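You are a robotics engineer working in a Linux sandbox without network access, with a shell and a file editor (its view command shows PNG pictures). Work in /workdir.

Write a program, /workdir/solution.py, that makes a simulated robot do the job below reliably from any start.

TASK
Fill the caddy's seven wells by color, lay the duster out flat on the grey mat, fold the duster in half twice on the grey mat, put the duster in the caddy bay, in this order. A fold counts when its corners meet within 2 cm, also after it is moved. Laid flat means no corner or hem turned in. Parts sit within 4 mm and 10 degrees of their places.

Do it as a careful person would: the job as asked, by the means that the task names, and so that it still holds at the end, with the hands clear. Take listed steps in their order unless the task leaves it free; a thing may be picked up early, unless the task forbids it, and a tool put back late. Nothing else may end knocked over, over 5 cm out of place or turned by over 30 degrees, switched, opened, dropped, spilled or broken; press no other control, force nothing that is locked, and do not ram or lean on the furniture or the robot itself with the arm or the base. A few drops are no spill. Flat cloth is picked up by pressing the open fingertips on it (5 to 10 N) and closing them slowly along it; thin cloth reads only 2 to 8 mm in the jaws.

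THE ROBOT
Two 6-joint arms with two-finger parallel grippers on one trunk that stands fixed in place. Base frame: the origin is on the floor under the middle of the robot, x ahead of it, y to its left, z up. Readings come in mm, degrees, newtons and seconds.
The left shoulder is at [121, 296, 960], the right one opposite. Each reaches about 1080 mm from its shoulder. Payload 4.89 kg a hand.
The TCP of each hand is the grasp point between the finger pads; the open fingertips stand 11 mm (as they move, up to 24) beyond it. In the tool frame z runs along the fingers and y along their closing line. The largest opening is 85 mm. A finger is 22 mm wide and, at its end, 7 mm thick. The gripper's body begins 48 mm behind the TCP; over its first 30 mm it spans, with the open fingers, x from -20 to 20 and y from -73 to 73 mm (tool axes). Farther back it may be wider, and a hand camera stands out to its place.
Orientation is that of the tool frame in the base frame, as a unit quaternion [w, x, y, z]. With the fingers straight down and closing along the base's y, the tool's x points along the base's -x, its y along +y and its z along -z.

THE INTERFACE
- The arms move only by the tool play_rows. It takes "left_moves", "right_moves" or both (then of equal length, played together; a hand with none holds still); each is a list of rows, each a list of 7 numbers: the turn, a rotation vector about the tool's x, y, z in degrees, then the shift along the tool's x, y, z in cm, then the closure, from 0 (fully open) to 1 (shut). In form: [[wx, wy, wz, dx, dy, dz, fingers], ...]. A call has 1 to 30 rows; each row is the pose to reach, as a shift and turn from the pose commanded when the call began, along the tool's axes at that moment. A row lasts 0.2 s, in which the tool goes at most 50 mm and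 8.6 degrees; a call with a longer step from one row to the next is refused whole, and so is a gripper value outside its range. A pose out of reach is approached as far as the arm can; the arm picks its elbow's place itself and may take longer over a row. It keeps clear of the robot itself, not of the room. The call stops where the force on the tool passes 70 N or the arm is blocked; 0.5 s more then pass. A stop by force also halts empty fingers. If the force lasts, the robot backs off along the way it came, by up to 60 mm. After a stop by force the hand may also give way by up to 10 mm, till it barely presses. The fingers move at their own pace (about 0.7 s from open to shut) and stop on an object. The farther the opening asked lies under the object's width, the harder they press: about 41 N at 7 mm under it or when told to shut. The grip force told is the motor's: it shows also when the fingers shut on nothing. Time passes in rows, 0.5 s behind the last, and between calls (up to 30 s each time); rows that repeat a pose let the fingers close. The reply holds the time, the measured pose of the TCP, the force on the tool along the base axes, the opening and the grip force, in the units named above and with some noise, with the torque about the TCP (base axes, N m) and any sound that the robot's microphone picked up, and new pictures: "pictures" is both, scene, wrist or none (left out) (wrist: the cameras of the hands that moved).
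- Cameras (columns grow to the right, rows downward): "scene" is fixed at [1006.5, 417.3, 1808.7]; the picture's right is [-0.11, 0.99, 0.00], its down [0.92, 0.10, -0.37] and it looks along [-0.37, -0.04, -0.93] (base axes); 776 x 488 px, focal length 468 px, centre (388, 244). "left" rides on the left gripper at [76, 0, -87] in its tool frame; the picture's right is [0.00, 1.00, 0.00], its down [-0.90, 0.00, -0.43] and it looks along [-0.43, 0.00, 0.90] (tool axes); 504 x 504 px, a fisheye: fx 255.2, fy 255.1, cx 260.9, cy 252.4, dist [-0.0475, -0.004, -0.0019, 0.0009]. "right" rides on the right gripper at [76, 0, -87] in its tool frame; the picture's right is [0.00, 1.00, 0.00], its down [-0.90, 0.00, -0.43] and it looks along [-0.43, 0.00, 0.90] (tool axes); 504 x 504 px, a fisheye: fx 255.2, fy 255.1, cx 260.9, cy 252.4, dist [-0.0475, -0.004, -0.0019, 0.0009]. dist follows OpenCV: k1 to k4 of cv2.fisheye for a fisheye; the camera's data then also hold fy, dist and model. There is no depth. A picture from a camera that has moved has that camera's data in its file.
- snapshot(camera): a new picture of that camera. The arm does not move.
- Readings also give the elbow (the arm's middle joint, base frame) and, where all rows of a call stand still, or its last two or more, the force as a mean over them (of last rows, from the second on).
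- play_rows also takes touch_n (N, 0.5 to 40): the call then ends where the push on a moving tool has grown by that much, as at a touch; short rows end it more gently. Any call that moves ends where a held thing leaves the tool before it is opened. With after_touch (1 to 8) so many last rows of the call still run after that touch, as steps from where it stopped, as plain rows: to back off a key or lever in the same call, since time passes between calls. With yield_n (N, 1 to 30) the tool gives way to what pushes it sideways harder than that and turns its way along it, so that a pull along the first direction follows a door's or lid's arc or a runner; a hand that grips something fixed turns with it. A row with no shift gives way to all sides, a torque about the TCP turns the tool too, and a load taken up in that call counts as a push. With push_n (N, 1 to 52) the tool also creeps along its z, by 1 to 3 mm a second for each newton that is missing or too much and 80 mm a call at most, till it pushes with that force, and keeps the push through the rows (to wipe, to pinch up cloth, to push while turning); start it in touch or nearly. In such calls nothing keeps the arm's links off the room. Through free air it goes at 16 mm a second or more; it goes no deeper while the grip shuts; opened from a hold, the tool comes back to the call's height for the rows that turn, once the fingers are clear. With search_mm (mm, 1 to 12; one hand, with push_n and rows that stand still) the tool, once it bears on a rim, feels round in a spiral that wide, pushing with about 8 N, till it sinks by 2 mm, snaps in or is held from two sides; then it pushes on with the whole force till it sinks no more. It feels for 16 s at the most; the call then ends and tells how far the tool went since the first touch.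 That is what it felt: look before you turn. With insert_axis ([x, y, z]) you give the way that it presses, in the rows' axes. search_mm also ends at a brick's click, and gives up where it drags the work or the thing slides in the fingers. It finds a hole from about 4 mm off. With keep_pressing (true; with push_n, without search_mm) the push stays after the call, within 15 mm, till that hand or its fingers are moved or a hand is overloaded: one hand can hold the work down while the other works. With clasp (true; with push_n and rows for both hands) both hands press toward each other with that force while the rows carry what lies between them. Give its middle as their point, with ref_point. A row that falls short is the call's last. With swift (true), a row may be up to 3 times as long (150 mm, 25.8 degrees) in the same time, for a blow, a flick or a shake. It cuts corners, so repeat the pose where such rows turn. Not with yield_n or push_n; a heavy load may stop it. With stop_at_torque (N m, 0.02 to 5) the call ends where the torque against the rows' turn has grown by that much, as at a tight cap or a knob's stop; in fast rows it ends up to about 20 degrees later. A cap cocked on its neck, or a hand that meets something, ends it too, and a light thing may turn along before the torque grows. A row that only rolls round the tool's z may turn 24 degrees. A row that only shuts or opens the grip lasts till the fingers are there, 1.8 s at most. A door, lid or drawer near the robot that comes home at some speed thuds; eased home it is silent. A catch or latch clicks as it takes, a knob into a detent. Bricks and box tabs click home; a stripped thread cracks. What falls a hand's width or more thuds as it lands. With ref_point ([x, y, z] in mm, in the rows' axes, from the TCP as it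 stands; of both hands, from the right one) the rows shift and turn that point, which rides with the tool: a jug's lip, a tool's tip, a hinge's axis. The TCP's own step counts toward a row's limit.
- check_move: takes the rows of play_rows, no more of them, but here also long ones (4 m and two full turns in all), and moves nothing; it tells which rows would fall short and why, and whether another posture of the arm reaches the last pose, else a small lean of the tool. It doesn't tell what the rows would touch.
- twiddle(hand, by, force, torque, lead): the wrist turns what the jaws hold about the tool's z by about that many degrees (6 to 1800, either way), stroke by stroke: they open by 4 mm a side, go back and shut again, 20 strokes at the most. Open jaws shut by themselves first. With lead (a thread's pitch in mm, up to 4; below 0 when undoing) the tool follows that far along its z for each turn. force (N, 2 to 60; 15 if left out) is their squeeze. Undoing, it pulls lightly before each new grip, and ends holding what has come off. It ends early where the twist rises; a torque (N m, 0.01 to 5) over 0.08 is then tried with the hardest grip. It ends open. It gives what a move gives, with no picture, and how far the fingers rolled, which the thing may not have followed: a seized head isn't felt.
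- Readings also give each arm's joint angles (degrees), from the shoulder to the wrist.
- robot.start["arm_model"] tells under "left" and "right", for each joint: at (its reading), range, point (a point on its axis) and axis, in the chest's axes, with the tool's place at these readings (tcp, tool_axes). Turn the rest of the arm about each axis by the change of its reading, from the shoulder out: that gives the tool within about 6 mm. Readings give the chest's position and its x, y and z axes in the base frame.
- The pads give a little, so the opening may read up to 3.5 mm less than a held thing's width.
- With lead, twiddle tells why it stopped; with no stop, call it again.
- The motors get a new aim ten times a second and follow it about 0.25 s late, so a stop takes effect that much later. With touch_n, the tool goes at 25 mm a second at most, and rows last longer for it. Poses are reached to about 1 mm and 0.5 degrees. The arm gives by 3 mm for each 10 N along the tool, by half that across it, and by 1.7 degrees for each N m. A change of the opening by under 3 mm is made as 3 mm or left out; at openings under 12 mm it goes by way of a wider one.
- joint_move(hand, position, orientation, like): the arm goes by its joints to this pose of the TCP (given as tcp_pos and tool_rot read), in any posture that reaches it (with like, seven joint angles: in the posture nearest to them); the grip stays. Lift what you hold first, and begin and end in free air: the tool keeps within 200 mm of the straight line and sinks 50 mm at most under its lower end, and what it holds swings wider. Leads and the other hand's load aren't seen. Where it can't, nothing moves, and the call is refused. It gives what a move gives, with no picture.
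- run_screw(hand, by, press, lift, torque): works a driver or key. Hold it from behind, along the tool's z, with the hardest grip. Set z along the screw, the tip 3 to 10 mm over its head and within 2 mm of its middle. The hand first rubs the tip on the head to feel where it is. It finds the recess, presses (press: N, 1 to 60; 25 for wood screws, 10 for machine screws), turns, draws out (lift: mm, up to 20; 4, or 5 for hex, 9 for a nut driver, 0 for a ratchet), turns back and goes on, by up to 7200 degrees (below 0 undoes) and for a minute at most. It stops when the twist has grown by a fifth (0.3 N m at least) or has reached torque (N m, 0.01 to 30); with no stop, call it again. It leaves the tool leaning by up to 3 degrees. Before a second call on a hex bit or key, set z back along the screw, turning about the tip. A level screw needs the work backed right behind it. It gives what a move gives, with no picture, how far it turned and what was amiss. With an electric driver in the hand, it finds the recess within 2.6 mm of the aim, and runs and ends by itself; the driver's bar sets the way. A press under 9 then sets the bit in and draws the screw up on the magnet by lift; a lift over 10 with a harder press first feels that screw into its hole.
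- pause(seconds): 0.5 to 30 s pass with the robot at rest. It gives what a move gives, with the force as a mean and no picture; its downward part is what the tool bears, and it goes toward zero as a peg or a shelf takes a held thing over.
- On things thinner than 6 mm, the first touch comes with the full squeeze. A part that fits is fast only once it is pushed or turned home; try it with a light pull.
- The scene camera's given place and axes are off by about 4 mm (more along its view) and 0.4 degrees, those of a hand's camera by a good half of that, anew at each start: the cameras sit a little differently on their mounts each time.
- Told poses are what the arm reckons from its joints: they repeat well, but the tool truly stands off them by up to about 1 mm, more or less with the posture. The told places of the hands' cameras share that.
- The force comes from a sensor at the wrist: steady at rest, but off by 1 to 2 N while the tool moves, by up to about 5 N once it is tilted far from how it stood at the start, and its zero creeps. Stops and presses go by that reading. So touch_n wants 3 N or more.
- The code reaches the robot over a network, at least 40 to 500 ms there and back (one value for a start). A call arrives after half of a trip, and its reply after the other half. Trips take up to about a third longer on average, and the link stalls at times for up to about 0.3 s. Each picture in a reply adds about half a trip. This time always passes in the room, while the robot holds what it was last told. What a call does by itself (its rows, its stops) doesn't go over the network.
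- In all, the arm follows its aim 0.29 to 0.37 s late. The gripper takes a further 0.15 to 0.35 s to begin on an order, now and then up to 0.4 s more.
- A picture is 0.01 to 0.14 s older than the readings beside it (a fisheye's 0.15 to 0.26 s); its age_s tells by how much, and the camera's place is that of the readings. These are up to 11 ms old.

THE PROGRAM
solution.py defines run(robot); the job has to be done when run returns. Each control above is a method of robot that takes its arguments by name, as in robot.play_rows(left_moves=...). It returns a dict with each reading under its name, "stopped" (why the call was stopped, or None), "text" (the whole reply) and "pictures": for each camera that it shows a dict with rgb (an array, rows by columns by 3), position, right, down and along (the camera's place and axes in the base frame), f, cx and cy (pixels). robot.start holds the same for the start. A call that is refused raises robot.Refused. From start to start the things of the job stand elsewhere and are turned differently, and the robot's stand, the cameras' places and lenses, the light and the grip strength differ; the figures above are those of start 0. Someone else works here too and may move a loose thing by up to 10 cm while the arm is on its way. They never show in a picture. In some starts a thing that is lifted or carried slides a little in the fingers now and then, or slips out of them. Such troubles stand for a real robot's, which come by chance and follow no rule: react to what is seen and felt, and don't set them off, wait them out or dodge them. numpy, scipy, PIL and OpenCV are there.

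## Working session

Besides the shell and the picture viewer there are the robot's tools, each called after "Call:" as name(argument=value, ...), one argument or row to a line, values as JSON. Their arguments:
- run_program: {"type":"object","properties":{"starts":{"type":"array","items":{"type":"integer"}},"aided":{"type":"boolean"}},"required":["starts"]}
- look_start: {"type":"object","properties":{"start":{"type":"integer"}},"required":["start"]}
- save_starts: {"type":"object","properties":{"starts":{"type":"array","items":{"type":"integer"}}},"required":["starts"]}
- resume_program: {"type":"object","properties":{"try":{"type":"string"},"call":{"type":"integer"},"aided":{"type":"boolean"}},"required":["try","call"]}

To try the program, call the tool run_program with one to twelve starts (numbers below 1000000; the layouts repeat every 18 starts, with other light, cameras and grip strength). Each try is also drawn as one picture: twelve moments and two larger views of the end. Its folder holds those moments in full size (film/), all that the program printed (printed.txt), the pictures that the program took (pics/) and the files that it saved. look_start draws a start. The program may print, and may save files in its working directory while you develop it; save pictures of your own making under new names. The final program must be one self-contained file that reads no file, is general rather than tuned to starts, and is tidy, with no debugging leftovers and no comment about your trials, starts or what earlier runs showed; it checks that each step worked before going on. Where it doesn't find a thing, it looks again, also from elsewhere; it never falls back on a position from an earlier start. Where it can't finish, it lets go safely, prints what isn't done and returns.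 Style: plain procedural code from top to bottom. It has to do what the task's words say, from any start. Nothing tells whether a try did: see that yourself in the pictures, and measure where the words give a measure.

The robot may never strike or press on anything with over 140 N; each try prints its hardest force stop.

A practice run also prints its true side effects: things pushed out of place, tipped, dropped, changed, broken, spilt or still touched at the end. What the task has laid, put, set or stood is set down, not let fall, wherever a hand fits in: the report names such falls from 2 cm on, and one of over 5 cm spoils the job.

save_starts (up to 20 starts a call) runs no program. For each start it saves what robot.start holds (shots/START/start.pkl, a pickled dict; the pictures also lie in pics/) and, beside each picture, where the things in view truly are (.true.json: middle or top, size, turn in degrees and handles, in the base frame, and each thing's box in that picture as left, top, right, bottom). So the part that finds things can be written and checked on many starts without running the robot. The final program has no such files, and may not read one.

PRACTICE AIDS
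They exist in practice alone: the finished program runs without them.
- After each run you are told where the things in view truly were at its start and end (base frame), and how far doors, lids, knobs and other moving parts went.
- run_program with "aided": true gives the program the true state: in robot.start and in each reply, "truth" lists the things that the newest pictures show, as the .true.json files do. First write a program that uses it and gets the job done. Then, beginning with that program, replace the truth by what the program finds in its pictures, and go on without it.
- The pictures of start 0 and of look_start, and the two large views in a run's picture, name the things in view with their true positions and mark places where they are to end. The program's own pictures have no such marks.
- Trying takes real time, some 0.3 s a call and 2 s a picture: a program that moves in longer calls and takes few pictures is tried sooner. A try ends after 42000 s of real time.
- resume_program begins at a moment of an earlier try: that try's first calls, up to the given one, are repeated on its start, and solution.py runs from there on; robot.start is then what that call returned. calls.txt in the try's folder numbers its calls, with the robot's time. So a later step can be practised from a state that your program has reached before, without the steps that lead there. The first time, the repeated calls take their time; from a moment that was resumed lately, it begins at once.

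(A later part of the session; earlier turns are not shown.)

```bash
cd /workdir; cat dev/cloth.py
```

```text
# ---------------------------------------------------------------- seeing the duster

SIDE = 298.0                               # of the flat duster


def yellowness(rgb):
    return np.nan_to_num((rgb[..., :2].min(-1) - rgb[..., 2]) / (rgb[..., :2].max(-1) + 20.0))


def disc(radius):
    return cv2.getStructuringElement(cv2.MORPH_ELLIPSE, (2 * radius + 1, 2 * radius + 1))


def duster_outline(pic, z=MAT_TOP + 2.0):
    """Points 1 mm apart round the largest strongly yellow patch of the bench, counter-clockwise; None if there is none."""
    grid = plan_grid((130.0, 10.0), (560.0, 330.0), 1.0)
    yellow = cv2.GaussianBlur(yellowness(colours(pic, grid, z)), (0, 0), 1.0)
    if np.sum(yellow > 0.36) < 1500:
        return None
    level = np.percentile(yellow[yellow > 0.36], 75)
    core = cv2.morphologyEx(np.uint8(yellow > 0.66 * level), cv2.MORPH_OPEN, disc(2))
    mask = cv2.morphologyEx(cv2.dilate(core, disc(4)) & (yellow > 0.42 * level), cv2.MORPH_CLOSE, disc(2))
    rings = cv2.findContours(mask, cv2.RETR_EXTERNAL, cv2.CHAIN_APPROX_NONE)[0]
    if not rings:
        return None
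    column, row = max(rings, key=cv2.contourArea)[::-1, 0].T
    ring = ndimage.gaussian_filter1d(grid[row, column], 1.5, axis=0, mode='wrap')
    run = np.cumsum(dist(ring, np.roll(ring, 1, 0)))
    return np.column_stack([np.interp(np.arange(run[-1]), run, c, period=run[-1]) for c in ring.T])


def share(ring):
    """How much of the flat duster an outline covers."""
    return cv2.contourArea(np.float32(ring)) / SIDE ** 2


def cross(a, b):
    return a[..., 0] * b[..., 1] - a[..., 1] * b[..., 0]


def stretch(ring, first, last):
    return np.roll(ring, -first, 0)[:(last - first) % len(ring) + 1]


def line_through(points):
    along, spot = cv2.fitLine(np.float32(points), cv2.DIST_HUBER, 1.0, 0.01, 0.01).reshape(2, 2).astype(float)
    return spot, along * np.sign(along @ (points[-1] - points[0]) + 1e-9)


def meeting(a, b):
    return a[0] + a[1] * cross(b[0] - a[0], b[1]) / (cross(a[1], b[1]) + 1e-9)


def four_corners(ring):
    """Where the four sides of a roughly square-cornered outline meet, counter-clockwise."""
    marks = np.sort(cv2.convexHull(np.float32(ring[::4]), returnPoints=False)[:, 0]) * 4
    hull = ring[marks]
    spans = cross(hull[None, :, None] - hull[:, None, None], hull[None, None, :] - hull[:, None, None])
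    i, j = np.unravel_index((spans.max(2) - spans.min(2)).argmax(), spans.shape[:2])
    marks = np.sort(marks[[i, spans[i, j].argmin(), j, spans[i, j].argmax()]])
    sides = [stretch(ring, a, b) for a, b in zip(marks, np.roll(marks, -1))]
    lines = [line_through(side[len(side) // 12:len(side) - len(side) // 12]) for side in sides]
    return np.array([meeting(lines[k - 1], lines[k]) for k in range(4)])


def likely_corners(ring):
    """Points of an outline that may be corners of the cloth: how unlike one each is, its index, and the directions of its two hems."""
    onward, back = (np.roll(ring, -step, 0) - ring for step in (30, -30))
    angle = np.degrees(np.arctan2(cross(onward, back), np.sum(onward * back, 1))) % 360.0
    found = []
    for k in np.flatnonzero((ndimage.minimum_filter1d(angle, 61, mode='wrap') == angle) & (angle < 135.0)):
        hems = stretch(ring, k + 10, k + 70), stretch(ring, k - 70, k - 10)[::-1]
        lines = [line_through(hem) for hem in hems]
        bent = sum(abs(cross(hem - spot, along)).max() for hem, (spot, along) in zip(hems, lines))
        skew = abs(wrap(bearing(lines[1][1]) - bearing(lines[0][1]) - 90.0))
        found.append((min(bent / 5.0, 2.0) + skew / 15.0 + min(dist(meeting(*lines), ring[k]) / 15.0, 1.5), k, lines[0][1], lines[1][1]))
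    return found


def hem_at(pic, spot, outward):
    """Where the yellow ends on a line through `spot`."""
    grid = plan_grid(spot, (30.0, 8.0), 0.5, bearing(outward))
    profile = yellowness(colours(pic, grid, MAT_TOP + 1.0)).mean(0)
    return grid[16, np.convolve(profile, [-1, -1, -1, -1, 0, 1, 1, 1, 1], 'valid').argmax() + 4]


def survey():
    """The duster's outline with both hands drawn back."""
    for hand in HANDS[::-1]:
        park(hand)
    ring = duster_outline(snap('scene'))
    dbg_cloth('survey') #DBG
    for spot in [(0.0, -60.0), (300.0, -60.0), (0.0, 160.0), (300.0, 160.0)]:
        if ring is not None and share(ring) > 0.08:
            return ring
        ring = duster_outline(without_hand(look_from(S['lead'], np.array(spot), 1090.0, 0.0)))
        park(S['lead'])
    raise Trouble('the duster is not to be seen')


def measure(centre, yaw, z):
    """The duster's outline seen from above along `yaw`, which makes it truest across that line."""
    hand, height = S['lead'], 1100.0
    views = [(at(centre[:2] - 0.2 * (height - TABLE) * heading(a), height) - reach_rot(a, 8.0) @ LENS, reach_rot(a, 8.0)) for a in (yaw, yaw + 180.0)]
    views += [(at(centre[:2] + 0.2 * (height - TABLE) * heading(a), height) - tool_rot(a, 8.0) @ LENS, tool_rot(a, 8.0)) for a in (yaw, yaw + 180.0)]
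    views = [view for view in views if margin(hand, *view) > 0.0]
    if views:
        travel(hand, *views[0], 0.0)
    ring = duster_outline(without_hand(look(hand) if views else look_from(hand, centre, height, 0.0)), z)
    park(hand)
    return ring


# ---------------------------------------------------------------- planning for one or both hands

def tip_pose(tip, R, opening=0.0):
    """The TCP's place with the fingertips over `tip` and their lowest edge at its height."""
    return tip - finger_length(opening) * R[:, 2] + 11.0 * abs(R[2, 0]) * UP


def arm_gap(poses):
    """The least gap between the two arms, taken as chains of balls."""
    chains = []
    for hand, (p, R) in poses.items():
        base, elbow, fore, neck, wrist, _ = posture(hand, p, R)[2]
        side, flange = S['arms'][hand]['side'] * np.cross(UP, unit(at(elbow - base, 0.0))), p - 110.0 * R[:, 2]
        links = [(base + side, elbow + side, 70.0), (elbow, fore, 50.0), (neck, wrist, 50.0), (wrist, flange, 50.0), (flange, p, 30.0), (flange, p + R @ LENS, 30.0)]
        chains.append(np.concatenate([np.linspace([*a, radius], [*b, radius], 12) for a, b, radius in links]))
    a, b = chains[0][:, None], chains[-1]
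    return np.min(np.linalg.norm(a[..., :3] - b[:, :3], axis=2) - a[..., 3] - b[:, 3]) if len(chains) > 1 else np.inf


def reaching(hand, tip, R, level):
    """Swing (degrees), TCP and rotation that bring the fingertips to `tip`; with `level` both stay at one height."""
    axis = np.cross(at(tip - shoulder(hand), 0.0), UP)
    axis = R[:, 1] * np.sign(R[:, 1] @ axis + 1e-9) if level else axis
    for swing in range(0, 58, 3):
        Q = turn(axis, swing) @ R
        if min(margin(hand, tip_pose(tip + rise * UP, Q), Q) for rise in (0.0, 70.0 * level)) > 2.0:
            return swing, tip_pose(tip, Q), Q
    return None


def plan_ways(ways, leaning=None):
    """Poses along each hand's way, a list of fingertip places and closing directions that begins with the pinch; None if there are none.
    The leaning hand has its fingertips swung toward the left of the closing direction, its camera under it."""
    choices = []
    for hand, way in ways.items():
        choices.append([])
        for side, lean in [(90.0, 30.0)] if hand == leaning else [(90.0, 0.0), (-90.0, 0.0)]:
            track = [reaching(hand, tip, tool_rot(closing + side, lean), k == 0) for k, (tip, closing) in enumerate(way)]
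            if all(track):
                rolls = np.array([posture(hand, p, R)[1] for _, p, R in track])
                if np.all(abs(np.diff(rolls)) < 150.0):
                    choices[-1].append((max(t[0] for t in track) + 2 * track[0][0] + abs(rolls).max() / 10, [t[1:] for t in track]))
    for combination in sorted(itertools.product(*choices), key=lambda c: sum(cost for cost, _ in c)):
        tracks = [track for _, track in combination]
        if all(arm_gap(dict(zip(ways, poses))) > 12.0 for poses in zip(*tracks)):
            return dict(zip(ways, tracks))
    return None


def bar_ways(grips, route):
    """Ways for two hands that hold the ends of a line of cloth. `grips` gives each hand's pinch as place and closing direction,
    `route` the line's middle, height, bearing from the left hand to the right, and length."""
    ways = {}
    for hand, sign in zip(HANDS, (-0.5, 0.5)):
        xy, closing = grips[hand]
        ways[hand] = [(at(xy, MAT_TOP), closing)]
        across = 90.0 * np.sign(wrap(closing - route[0][2]))
        ways[hand] += [(at(middle + sign * length * heading(yaw), MAT_TOP + z), yaw + across) for middle, z, yaw, length in route]
    return ways


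def swung(grips, height, start, yaw):
    """A route that lifts a line of cloth to this height and takes it, turning, to a new place."""
    line = grips['right'][0] - grips['left'][0]
    middle, length = (grips['right'][0] + grips['left'][0]) / 2, np.linalg.norm(line)
    turning = wrap(yaw - bearing(line))
    steps = [(0.0, 60.0), (0.25, height), (0.5, height), (0.75, height), (1.0, height)]
    return [(middle + t * (start - middle), z, bearing(line) + t * turning, length) for t, z in steps]


# ---------------------------------------------------------------- handling cloth

def together(*legs, speed=150.0, **options):
    """Moves hands in step. Each leg gives, by hand, (place, rotation, opening) and the least number of rows."""
    now = {hand: (*pose(hand), S['opening'][hand]) for stops, _ in legs for hand in stops}
    tracks = {hand: [] for hand in now}
    for stops, rows in legs:
        for hand, old in now.items():
            now[hand] = p, R, _ = [a if b is None else b for a, b in zip(old, (*stops.get(hand, ()), None, None, None))]
            rows = max(rows, np.linalg.norm(p - old[0]) / (0.2 * speed), np.degrees(Rotation.from_matrix(old[1].T @ R).magnitude()) / 8.0)
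        for hand in now:
            tracks[hand].append((*now[hand], np.ceil(rows)))
    return play({hand: sample(hand, track, speed) for hand, track in tracks.items()}, **options)


def shifted(hands, shift):
    return {hand: (pose(hand)[0] + shift,) for hand in hands}


def opened(hands, opening):
    return {hand: (None, None, opening) for hand in hands}


def has_cloth(hands):
    return all(width(hand) > 0.8 for hand in hands)


def press(grips, opening, push=7.5):
    """Sets the open fingertips on the cloth, at a place and with a rotation for each hand."""
    over = lambda z: {hand: (tip_pose(at(xy, MAT_TOP + z), R, opening), R, opening) for hand, (xy, R) in grips.items()}
    together((over(22.0), 2), (over(7.0), 3))
    together((opened(grips, opening), 7), push_n=push)


def gather(hands, push=7.5):
    """Closes the pressed fingers slowly along the cloth and eases off."""
    if not together((opened(hands, 0.0), 9), ({}, 2), push_n=push):
        together((opened(hands, 0.0), 1), ({}, 3), push_n=push)
    log('  gathered', [(round(force(hand)[2], 1), width(hand)) for hand in hands]) #DBG
    together((shifted(hands, 6.0 * UP), 2), ({}, 2))
    return has_cloth(hands)


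def follow(tracks, first, last=None, speed=130.0):
    """Takes the held cloth along a part of the planned tracks, keeping each hand as far off its track as it is now.
    Tells whether the cloth is still in the fingers."""
    off = {hand: track[first - 1][1].T @ at(pose(hand)[0] - track[first - 1][0], 0.0) for hand, track in tracks.items()}
    legs = [({hand: (p + at(R @ off[hand], 0.0), R) for hand, (p, R) in zip(tracks, poses)}, 1) for poses in zip(*tracks.values())]
    arrived = together(*legs[first:last], speed=speed)
    if not arrived: log('LOST', [width(hand) for hand in HANDS]) #DBG
    return has_cloth(tracks) and (arrived or together(legs[first:last][-1], speed=speed) or has_cloth(tracks))


def let_go(hands, opening=30.0):
    """Lowers whatever is still held to the bench, opens and rises."""
    for hand in hands:
        p, R = pose(hand)
        tip = p + finger_length(0.0) * R[:, 2]
        if has_cloth([hand]) and S['opening'][hand] == 0.0 and tip[2] > MAT_TOP + 35.0:
            low = reaching(hand, at(np.clip(tip[:2], -130.0, 130.0), MAT_TOP + 25.0), R, False)
            if low:
                move(hand, low[1:], speed=130.0)
    together((opened(hands, opening), 3), ({}, 2))
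    for _ in range(2):
        if together((shifted(hands, 60.0 * UP), 4)):
            break


def smooth_out(hands, outward):
    """Opens the fingers on a hem that has been laid and strokes it outward."""
    together((opened(hands, 40.0), 3), ({}, 2))
    low = {hand: tip_pose(at(pose(hand)[0] + finger_length(40.0) * pose(hand)[1][:, 2], MAT_TOP + 6.0 + 20.0 * abs(pose(hand)[1][2, 1])), pose(hand)[1], 40.0) for hand in hands}
    together(({hand: (low[hand],) for hand in hands}, 2), ({hand: (low[hand] + at(34.0 * outward, 0.0),) for hand in hands}, 5), ({}, 1))
    together((shifted(hands, 60.0 * UP), 4))


def pinch_corners(tracks, corners):
    """Looks at each corner from close above, corrects the aim by what it sees, and pinches."""
    grips = {}
    for hand, (corner, inward) in corners.items():
        p, R = tracks[hand][0]
        xy = (p + finger_length(0.0) * R[:, 2])[:2]
        travel(hand, tip_pose(at(xy, MAT_TOP + 70.0), R), R, 85.0)
        ring = duster_outline(look(hand))
        near = [] if ring is None else ring[dist(ring, corner) < 28.0]
        if len(near) < 20:
            return False
        seen = near[np.argmin(near @ inward)]
        log('  corner', hand, corner, seen - corner) #DBG
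        grips[hand] = xy + seen - corner, R
    press(grips, 45.0)
    return gather(list(grips))


# ---------------------------------------------------------------- laying the duster flat

def drag_by_corner(ring, corners):
    """Draws the duster across the mat by one corner, which opens it out behind."""
    hand, start, goal = S['lead'], np.array([255.0, -135.0]), np.array([-85.0, 45.0])
    for _, k, onward, back in sorted(corners, key=lambda c: c[0] + ring[c[1]][0] / 40.0):
        inward = unit(onward + back)
        xy, ahead = ring[k] + 34.0 * inward, unit(goal - start)
        closing = bearing(inward)
        trailing = closing + wrap(bearing(-ahead) - closing)
        if dist(xy, goal) > 260.0 and inward @ ahead < -0.3:
            way = [(at(xy, MAT_TOP + 55.0), closing), (at((xy + goal) / 2, MAT_TOP + 75.0), trailing)]
        else:
            way = [(at(xy, MAT_TOP + 100.0), closing), (at((xy + start) / 2, MAT_TOP + 385.0), (closing + trailing) / 2),
                   (at(start, MAT_TOP + 385.0), trailing), (at(start + 40.0 * ahead, MAT_TOP + 330.0), trailing)]
        way += [(at(goal - 30.0 * ahead, MAT_TOP + 65.0), trailing), (at(goal + 6.0 * ahead, MAT_TOP + 28.0), trailing), (at(goal, MAT_TOP + 15.0), trailing)]
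        tracks = plan_ways({hand: [(at(xy, MAT_TOP), closing)] + way})
        if tracks:
            log('drag', ring[k], len(way)) #DBG
            if pinch_corners(tracks, {hand: (ring[k], inward)}) and follow(tracks, 1):
                smooth_out([hand], ahead)
            else:
                let_go([hand], 45.0)
            return


def plan_lay(ring, a, b):
    """Tracks that hang the duster from two corners and lay it out on the mat, the corners by hand, and the way that it is drawn."""
    ahead, yaw = (np.array([-1.0, 0.0]), -90.0) if S['oblique'] else (np.array([0.0, 1.0]), 0.0)
    end = np.array([20.0 * S['oblique'], -48.0]) + (SIDE / 2 - 37.0) * ahead
    ends = [(ring[a[1]], a[2], heading(bearing(a[2]) + 90.0)), (ring[b[1]], b[3], heading(bearing(b[3]) - 90.0))]
    ends.sort(key=lambda e: e[0] @ heading(yaw))
    grips = {hand: (corner + 16.0 * along + 15.0 * inward, bearing(inward)) for hand, (corner, along, inward) in zip(HANDS, ends)}
    route = swung(grips, 300.0, end - 305.0 * ahead, yaw)
    span = min(SIDE - 38.0, route[0][3] + 45.0)
    route += [(end - back * ahead, z, route[-1][2], span) for back, z in ((305.0, 300.0), (275.0, 250.0), (80.0, 80.0), (10.0, 25.0), (0.0, 15.0))]
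    return plan_ways(bar_ways(grips, route)), {hand: (e[0], unit(e[1] + e[2])) for hand, e in zip(HANDS, ends)}, ahead


def lay_by_hem(ring, corners):
    """Hangs the duster from the two likeliest ends of a hem and lays it on the mat; False if no such hem is in reach."""
    pairs = []
    for a, b in itertools.permutations(corners, 2):
        chord, hem = ring[b[1]] - ring[a[1]], stretch(ring, a[1], b[1])
        length = np.linalg.norm(chord)
        pairs.append((a[0] + b[0] + abs(length - SIDE + 5.0) / 15.0 + abs(cross(hem - hem[0], unit(chord))).max() / 12.0 + 9 * (length > SIDE + 20.0), a, b))
    log('pairs', [(round(c, 1), ring[a[1]].round(), ring[b[1]].round()) for c, a, b in sorted(pairs, key=lambda pair: pair[0])[:3]]) #DBG
    for flaw, a, b in sorted(pairs, key=lambda pair: pair[0]):
        tracks, held, ahead = plan_lay(ring, a, b) if flaw < 12.0 else (None, None, None)
        if tracks:
            if pinch_corners(tracks, held) and follow(tracks, 1, 6):
                together(({hand: track[6] for hand, track in tracks.items()}, 8), touch_n=6.0)
                log('  taut', dist(pose('left')[0], pose('right')[0]).round(), force('left'), force('right')) #DBG
                if follow(tracks, 7):
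                    smooth_out(HANDS, ahead)
                    return True
            let_go(HANDS, 45.0)
            return True
    return False


def on_mat(points):
    return bool((abs(points) < MAT_HALF - 2.0).all())


def lies_flat(ring):
    if share(ring) < 0.9 or not on_mat(ring):
        return False
    quad = four_corners(ring)
    sides, missing = dist(quad, np.roll(quad, -1, 0)), [dist(ring, corner).min() for corner in quad]
    dent = max(cv2.pointPolygonTest(np.float32(quad), tuple(point), True) for point in ring[::5])
    log('flat?', round(share(ring), 3), sides, np.round(missing, 1), round(dent, 1)) #DBG
    return share(ring) > 0.95 and sides.min() > SIDE - 15.0 and max(missing) < 12.0 and dent < 10.0


def lay_flat():
    chance = np.random.default_rng(0)
    for attempt in range(16):
        ring = survey()
        if lies_flat(ring):
            return ring
        corners = [(flaw + min(attempt / 3, 2.0) * chance.random(), *rest) for flaw, *rest in likely_corners(ring)]
        log('share', round(share(ring), 2), [(round(c[0], 1), ring[c[1]].round()) for c in corners]) #DBG
        if share(ring) < 0.45 or not lay_by_hem(ring, corners):
            drag_by_corner(ring, corners)
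    raise Trouble('the duster does not lie flat')


# ---------------------------------------------------------------- folding and stowing

def midline(ring, yaw):
    """The middles of the two opposite sides of an outline that lie along `yaw`, in that order."""
    quad = four_corners(ring)
    middles = (quad + np.roll(quad, -1, 0)) / 2
    k = np.argmin(middles @ heading(yaw))
    return middles[k], middles[k - 2]


def fold_ways(grips, end, yaw, ahead):
    """Ways that lift the cloth by its middle line till both halves hang, and lay that line down at `end`."""
    route = swung(grips, 168.0, end - 180.0 * ahead, yaw)
    return bar_ways(grips, route + [(end - back * ahead, z, *route[-1][2:]) for back, z in ((150.0, 125.0), (20.0, 22.0), (0.0, 12.0))])


def fold_once(ring):
    """Lifts the flat duster by the middles of two opposite hems and lays it down doubled."""
    a, b = midline(ring, -90.0 * S['oblique'])
    ring = measure((a + b) / 2, bearing(b - a), MAT_TOP + 2.0)
    if ring is None or share(ring) < 0.9:
        return False
    a, b = midline(ring, bearing(b - a))
    log('fold 1', a, b); dbg_cloth('flat') #DBG
    along = unit(b - a)
    grips = {'left': (a + 25.0 * along, bearing(along) + 90.0), 'right': (b - 25.0 * along, bearing(along) + 90.0)}
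    end, ahead = (np.array([30.0, -178.0]), heading(-82.0)) if S['oblique'] else (np.array([-15.0, -28.0]), heading(98.0))
    tracks = plan_ways(fold_ways(grips, end, 8.0, ahead))
    if not tracks:
        return False
    grips = {hand: (grips[hand][0], tracks[hand][0][1]) for hand in HANDS}
    for hand, (xy, R) in grips.items():
        travel(hand, tip_pose(at(xy, MAT_TOP + 70.0), R), R, 43.0)
    press(grips, 43.0)
    done = gather(HANDS) and follow(tracks, 1)
    let_go(HANDS)
    return done


def fold_again(ring):
    """Lifts the doubled duster by its middle line and lays it down in four. The top layer is first slid back a little,
    so that the fingers at the loose hems can take the bottom one."""
    far, near = midline(ring, -82.0)
    ring = measure((far + near) / 2, bearing(near - far), MAT_TOP + 4.0)
    if ring is None or share(ring) < 0.4:
        return False
    far, near = midline(ring, bearing(near - far))
    log('fold 2', far, near); dbg_cloth('doubled') #DBG
    (loose, hem), (other, crease) = (('left', far), ('right', near))[::1 if S['oblique'] else -1]
    inward, yaw = unit(crease - hem), bearing(near - far)
    grips = {loose: (hem + 15.0 * inward, bearing(inward) - 90.0), other: (crease - 8.0 * inward, bearing(inward) - 90.0)}
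    end = np.array([140.0 if S['oblique'] else 60.0, (far + near)[1] / 2 + 10.0])
    tracks = plan_ways(fold_ways(grips, end, yaw, heading(yaw + 90.0)), loose)
    if not tracks:
        return False
    R, Q = tracks[loose][0][1], tracks[other][0][1]
    travel(loose, tip_pose(at(hem, MAT_TOP + 70.0), R), R, 56.0)
    move(loose, (tip_pose(at(hem, MAT_TOP + 25.0), R), R))
    travel(other, tip_pose(at(crease - 40.0 * inward, MAT_TOP + 60.0), Q), Q, 80.0)
    press({other: (crease - 40.0 * inward, Q)}, 80.0, 5.0)
    together((shifted([other], at(13.0 * inward, 0.0)), 5), ({}, 2), push_n=5.0)
    seen = hem_at(snap(loose), hem, -inward)
    log('  hem', (seen - hem) @ inward); dbg_cloth('slid') #DBG
    press({loose: (seen + 15.5 * inward, R)}, 56.0, 8.0)
    for _ in range(2):
        if move(other, (tip_pose(at(crease - 12.0 * inward, MAT_TOP + 50.0), Q), Q)):
            break
    done = gather([loose], 8.0)
    if done:
        move(other, (None, None, V.get('wo', 28.0), 3))
        seen = hem_at(snap(other), crease, inward)
        log('  crease', (seen - crease) @ inward); dbg_cloth('N') #DBG
        press({other: (crease - V.get('io', 12.0) * inward, Q)}, V.get('wo', 28.0), 8.0)
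        done = gather([other], 8.0)
        move(other, (pose(other)[0] + at(4.0 * inward, 0.0),))
        dbg_cloth('O', loose) #DBG
    done = done and follow(tracks, 1)
    dbg_cloth('down', loose) #DBG
    let_go(HANDS)
    return done


def stow(ring):
    """Takes the folded duster by the middle of its last fold and draws it over the wall into the bay."""
    hand = S['lead']
    back, front = midline(ring, 8.0)
    ring = measure((back + front) / 2, bearing(front - back) + 90.0, MAT_TOP + 6.0)
    quad = four_corners(ring)
    k = np.argmax((quad + np.roll(quad, -1, 0)) @ heading(8.0))
    fold, closing = (quad[k] + quad[k - 3]) / 2, bearing(quad[k - 3] - quad[k]) - 90.0
    outward, bay, yaw = heading(closing), on_caddy(BAY), closing + (S['caddy'][1] - closing + 45.0) % 90.0 - 45.0
    pin, ahead = fold - 30.0 * outward, heading(yaw)
    way = [(at(pin, MAT_TOP), closing), (at(pin + 5.0 * outward, MAT_TOP + 45.0), closing), (at(pin + 50.0 * outward, MAT_TOP + 100.0), closing)]
    way += [(at(bay + step * ahead, WELL_FLOOR + z), yaw) for step, z in ((-170.0, 96.0), (-10.0, 96.0), (45.0, 50.0), (58.0, 22.0), (56.0, 12.0))]
    tracks = plan_ways({hand: way})
    log('stow', quad); dbg_cloth('packet') #DBG
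    R = tracks[hand][0][1]
    centred = lambda opening: pin + opening / 2 * outward
    travel(hand, tip_pose(at(centred(52.0), MAT_TOP + 70.0), R), R, 52.0)
    press({hand: (centred(52.0), R)}, 52.0, 7.0)
    z = pose(hand)[0][2]
    move(hand, *[(at(tip_pose(at(centred(w), z), R, w), z), R, w, 2) for w in np.linspace(46.0, 0.0, 9)], (None, None, 0.0, 2), push_n=7.0)
    move(hand, (None, None, 0.0, 3), push_n=7.0)
    dbg_cloth('scooped', hand) #DBG
    done = has_cloth([hand]) and follow(tracks, 1, speed=100.0)
    dbg_cloth('in bay', hand) #DBG
    let_go([hand], 26.0)
    return done
```

```bash
cd /workdir; cat dev/see.py dev/dbg.py dev/e1.py dev/e3.py dev/mk.sh dev/v.py dev/lib.py dev/sc.py
```

```text
def project(pic, points):
    """Pixels of points given in the base frame."""
    d = np.asarray(points, float) - pic['position']
    x, y, z = d @ pic['right'], d @ pic['down'], d @ pic['along']
    if pic.get('model') == 'fisheye':
        r = np.hypot(x, y) + 1e-9
        t = np.arctan2(r, z)
        k = np.polyval([*pic['dist'][::-1], 1.0], t * t) * t / r
        k = np.where(t < 1.08, k, 1e3)
    else:
        k = 1.0 / np.maximum(z, 1e-3)
    return np.stack([pic['cx'] + pic['f'] * k * x, pic['cy'] + pic.get('fy', pic['f']) * k * y], -1)


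def colours(pic, xy, z):
    """What the picture shows at a grid of places at height z; NaN out of view."""
    uv = project(pic, np.dstack([xy, np.broadcast_to(z, xy.shape[:2])])).astype(np.float32)
    return cv2.remap(pic['rgb'].astype(np.float32), uv[..., 0], uv[..., 1], cv2.INTER_LINEAR, borderValue=(np.nan,) * 3)


def tone(rgb):
    return np.log(rgb + 25.0)


def fit_ring(pic, centre, z, radius, slack=3.0):
    """Centre, radius and edge share of the round edge nearest to a guess."""
    centre = np.array(centre[:2], float)
    rays = heading(np.arange(0, 360, 5.0)).T
    for reach in (slack, 1.5):
        radii = radius + np.arange(-reach - 0.5, reach + 0.6, 0.125)
        patch = np.nan_to_num(np.sqrt(colours(pic, centre + rays[:, None] * radii[None, :, None], z)))
        edge = np.linalg.norm(patch[:, 8:] - patch[:, :-8], axis=2)
        edge = cv2.GaussianBlur(edge, (7, 1), 1.5)
        found, strength = radii[4:-4][edge.argmax(1)], edge.max(1)
        A = np.column_stack([rays, np.ones(len(rays))])
        trust = np.minimum(strength / 1.0, 1.0)
        fit = np.array([0.0, 0.0, np.median(found)])
        for scale in (reach, 1.0, 0.5, 0.3, 0.3, 0.3):
            w = trust / (1 + ((A @ fit - found) / scale) ** 2) + 1e-6
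            fit = np.linalg.lstsq(A * w[:, None], found * w, rcond=None)[0]
        centre, radius = centre + fit[:2], fit[2]
    return centre, radius, float(np.mean((abs(A @ fit - found) < 0.6) & (strength > 0.25)))


def plan_grid(centre, half, step, yaw=0.0):
    """Places of a top view's pixels: columns along the frame's x, rows along its y."""
    xs, ys = (np.arange(-round(h / step), round(h / step) + 1) * step for h in half)
    return np.asarray(centre[:2], float) + np.dstack(np.meshgrid(xs, ys)) @ axes(yaw)


def contrast(image, blur):
    """Light and dark against the surroundings, from -1 to 1; 0 out of view."""
    grey = tone(image.mean(2))
    seen = np.isfinite(grey).astype(np.float32)
    grey = np.nan_to_num(grey)
    around = cv2.GaussianBlur(grey, (0, 0), blur) / (cv2.GaussianBlur(seen, (0, 0), blur) + 1e-6)
    return (np.tanh((grey - around) / 0.15) * seen).astype(np.float32)


def best_match(field, grid, pattern, yaws):
    """Score, place and turn at which a pattern fits a top view best."""
    side = int(np.hypot(*pattern.shape)) // 2
    middle = (np.array(pattern.shape[::-1]) - 1) / 2
    best = (-1.0, None, None)
    for yaw in yaws:
        A = axes(yaw).T
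        turned = cv2.warpAffine(pattern, np.column_stack([A, side - A @ middle]), (2 * side + 1, 2 * side + 1))
        score = cv2.filter2D(field, -1, turned, borderType=cv2.BORDER_CONSTANT) / np.sum(pattern ** 2)
        spot = np.unravel_index(score.argmax(), score.shape)
        best = max(best, (float(score[spot]), grid[spot], float(yaw)), key=lambda b: b[0])
    return best


def mat_edges(pic, centre, yaw, slack):
    """Points on the mat's outline near a guess of it, with the outward direction there."""
    along = np.linspace(-0.9, 0.9, 30)
    sides = np.array([[1.0, 0.0], [0.0, 1.0], [-1.0, 0.0], [0.0, -1.0]])
    spots = np.concatenate([(side + along[:, None] * side[::-1]) * MAT_HALF for side in sides]) @ axes(yaw) + centre
    outward = np.repeat(sides, len(along), axis=0)
    steps = np.arange(-slack - 3, slack + 3.1, 0.5)
    strip = colours(pic, spots[:, None] + (outward @ axes(yaw))[:, None] * steps[None, :, None], MAT_TOP).mean(2)
    rise = cv2.GaussianBlur(np.nan_to_num(strip[:, 12:] - strip[:, :-12]), (9, 1), 2.0)
    good = (rise.max(1) > 25) & np.isfinite(strip).all(1)
    return (spots + outward @ axes(yaw) * steps[6:-6][rise.argmax(1)][:, None])[good], outward[good]


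def fit_mat(pic, centre, yaw):
    """The mat's middle and turn from its outline, and the share of the outline that fits."""
    for slack in (14.0, 6.0):
        points, outward = mat_edges(pic, centre, yaw, slack)
        if len(points) < 20:
            return centre, yaw, 0.0
        miss = lambda v: np.sum((points - v[:2]) @ axes(v[2]).T * outward, 1) - abs(outward) @ MAT_HALF * v[3]
        fit = least_squares(miss, [*centre, yaw, 1.0], loss='cauchy', f_scale=1.5).x
        centre, yaw = fit[:2], fit[2]
    return centre, yaw, np.sum(abs(miss(fit)) < 2.5) / 120


def find_mat(pic):
    grid = plan_grid((750.0, 150.0), (600.0, 800.0), 6.0)
    drawn = np.where((abs(plan_grid((0, 0), MAT_HALF + 36, 6.0)) < MAT_HALF).all(2), 60.0, 160.0)
    _, centre, yaw = best_match(contrast(colours(pic, grid, MAT_TOP), 3.0), grid, contrast(drawn[..., None], 3.0), np.arange(0, 180, 3))
    return fit_mat(pic, centre, yaw if heading(yaw + 90.0) @ centre > 0 else yaw - 180.0)


def without_hand(pic):
    """A hand camera's picture with the rows that show the fingers blanked."""
    rgb = pic['rgb'].astype(np.float32)
    rgb[int(pic['cy']) + 14:] = np.nan
    return {**pic, 'rgb': rgb}


def true_up(hand, pic):
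    """Corrects the hand camera's sideways place by the seam between the shut fingers."""
    p, R = pose(hand)
    across, along = np.meshgrid(np.arange(-12.0, 12.0, 0.1), np.arange(-2.0, 16.0))
    points = p + np.dstack([np.full_like(across, 11.0), across, along]) @ R.T
    profile = ndimage.gaussian_filter1d(tone(colours(pic, points[..., :2], points[..., 2])).mean((0, 2)), 3.0)
    dip = np.minimum(profile[:-50], profile[50:]) - profile[25:-25]
    if dip.max() > 0.12:
        S['lens_shift'][hand][0] -= across[0, 25 + dip.argmax()]
    log('true_up', hand, dip.max().round(2), S['lens_shift']) #DBG


def colour_gap(a, b, shade=0.4):
    """Difference of two tones, in which light and shade count by this share only."""
    d = a - b
    return np.linalg.norm(d - (1.0 - shade) * d.mean(-1, keepdims=True), axis=-1)


import time
T0=time.time()
def log(*a):
    with open('log.txt','a') as f: print('%4d'%S['now'].get('clock',0),*a,file=f)
def tr(name):
    return [x for x in S['now'].get('truth') or [] if x['name'] in name]
def dbg_part(xy,R):
    T=[to_bench(x['centre'])[:2] for x in tr(('paint pot','wax stick'))]
    if T:
        d=xy-min(T,key=lambda t:dist(t,xy)); log('  seen-true along,left',(axes(bearing(R[:,2]))@d).round(1))
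def dbg_parts():
    if 'truth' not in S['now']: return
    S['now'].update(truth=S['robot'].snapshot(camera='scene').get('truth'))
    log('  parts',[(int(x['size'][0]),to_bench(x['centre']).round().astype(int).tolist(),x['tilt']) for x in tr(('paint pot','wax stick'))])
DROP=set()
def dbg_drop(hand,k):
    if k not in DROP: return False
    DROP.discard(k); p,R=pose(hand)
    move(hand,(p,turn(at(heading(bearing(R[:,2])+30+S['now']['clock']*37%120),0),-34 if k<3 else -20)@R)); move(hand,(None,None,width(hand)+8,1),(None,None,None,4)); move(hand,(p,R,0.0)); return True
np.set_printoptions(precision=2,suppress=True,linewidth=170,legacy='1.25')
def dbg_cloth(tag,cam=None):
    if 'truth' not in S['now']: return
    if cam: note(S['robot'].snapshot(camera=cam))
    d=tr(('duster',))
    if not d: return log(tag,'unseen')
    d=d[0]; C=np.array([to_bench(c) for c in d['own_corners']]); C[:,2]-=722
    G=np.linalg.norm(C[:,None]-C,axis=2); pairs=min(max(G[0,1],G[2,3]),max(G[0,3],G[1,2]))
    log('TRUE',tag,' '.join('(%d,%d,%d)'%tuple(c.round()) for c in C),'top',d['top_z']-722,'open',d['lies_open'],'pairs %d all %d'%(pairs,G.max()),'w',width('left'),width('right'))
def dbg_begin(robot):
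    begin(robot)
    for h in HANDS: S['opening'][h]=width(h) if width(h)>8 else 0.0
    m=[x for x in note(robot.snapshot(camera='scene'))['truth'] if x['name']=='grey mat'][0]
    S['origin']=at(m['top'],0); S['bench']=turn(UP,-m['yaw'])
    S['oblique']=dist(shoulder('right'),(0,0))>1000.
    S['lead']='left' if S['oblique'] else 'right'
    S['caddy']=np.array([508.,42.]),0.
V={}


def run(robot):
    dbg_begin(robot)
    for h in HANDS[::-1]: park(h)
    true_up(S['lead'],look_from(S['lead'],np.array([0.,0.]),1000.,0.))
    ring=lay_flat()
    log('fold1',fold_once(ring))
    log('fold2',fold_again(survey()))
    log('stow',stow(survey()))
    for h in HANDS[::-1]: park(h)
    dbg_cloth('end','scene')


def run(robot):
    begin(robot)
    centre,yaw,q=find_mat(placed(robot.start['pictures']['scene']))
    S['origin']=at(centre,0); S['bench']=turn(UP,-yaw)
    _,c,cy=find_caddy(placed(robot.start['pictures']['scene']),(0,50),(750,330))
    S['caddy']=c,cy
    hand=min(HANDS,key=lambda h:dist(shoulder(h),c))
    park('left' if hand=='right' else 'right')
    DROP.update([int(centre[0]*100)%3,3+int(centre[1]*100)%4])
    try:
        fill_wells(hand)
    except Trouble as e: print(e)
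    dbg_parts()
    print(S['now']['clock'],time.time()-T0)
cd /workdir/dev; cat core.py kin.py see.py parts.py cloth.py "$@" > ../solution.py; python3 -m py_compile ../solution.py
import sys
from show import *
# v.py RUN[:start] [first last cols size] : scene pics as plan, wrist pics raw
a=sys.argv[1].split(':'); run=glob.glob('/workdir/runs/%03d_*%s'%(int(a[0]),(a+[''])[1]))[0]
x=[int(v) for v in sys.argv[2:6]]; x+= [1,999,4,330][len(x):]
show(run,*x,only=(sys.argv[6:]+[None])[0],xr=(-240,280),yr=(-280,240))
print(''.join(l[:170].rstrip('\n')+'\n' for l in open(run+'/log.txt').readlines()[-45:]))
import sys,glob,re
sys.path.insert(0,'/workdir/dev')
from util import load_start,truth,load_pic,ortho,save,grid
for _f in ('core','kin','see','parts','cloth'): exec(open('/workdir/dev/%s.py'%_f).read())
np.set_printoptions(precision=2,suppress=True,linewidth=170)
def matframe(i):
    m=[x for x in truth(i%18) if x['name']=='grey mat'][0]; c=np.array(m['top'][:2]); E=np.array([heading(m['yaw']),heading(m['yaw']+90)])
    return (lambda x,y: c+np.array([x,y])@E),(lambda p:E@(np.array(p[:2])-c)),c,m['yaw']
def pics(run,kind='wrist'):
    fs=sorted(glob.glob(run+'/pics/*.png'),key=lambda f:int(f.split('/')[-1].split('_')[0]))
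    return [f for f in fs if ('scene' in f)==(kind=='scene') and not f.split('/')[-1].startswith('000')]
class Fake: pass
def fake(i,bench=True):
    r=Fake(); r.start=load_start(i%18); S.clear(); begin(r)
    if bench:
        _,_,c,yaw=matframe(i); S['origin']=at(c,0); S['bench']=turn(UP,-yaw)
    return r
def bpic(f): return placed(load_pic(f))
def log(*a): print(*a)
np.set_printoptions(legacy='1.25')
import sys
from show import *
# sc.py RUN[:start] ... : scene pictures as plans
ims=[]; size=int(sys.argv[1]); n=int(sys.argv[2])
for a in sys.argv[3:]:
    a=a.split(':'); run=glob.glob('/workdir/runs/%03d_start%s'%(int(a[0]),a[1] if len(a)>1 and a[1] else '*'))[0]; c,yaw=mat_of(run)
    fs=[f for f in sorted(glob.glob(run+'/pics/*scene.png'),key=lambda f:int(f.split('/')[-1].split('_')[0]))][2:]
    if len(a)>2: fs=eval('fs[%s]'%a[2].replace('/',':'))
    for f in fs:
        im=cv2.resize(ortho(load_pic(f),c,yaw,(-230,290),(-270,200),724,1.5),(size,size*47//52),interpolation=cv2.INTER_AREA)
        cv2.putText(im,run.split('start')[1]+':'+f.split('/')[-1][:3],(2,12),0,0.42,(255,0,0),1); ims.append(im)
save('a.png',grid(ims,n))
```

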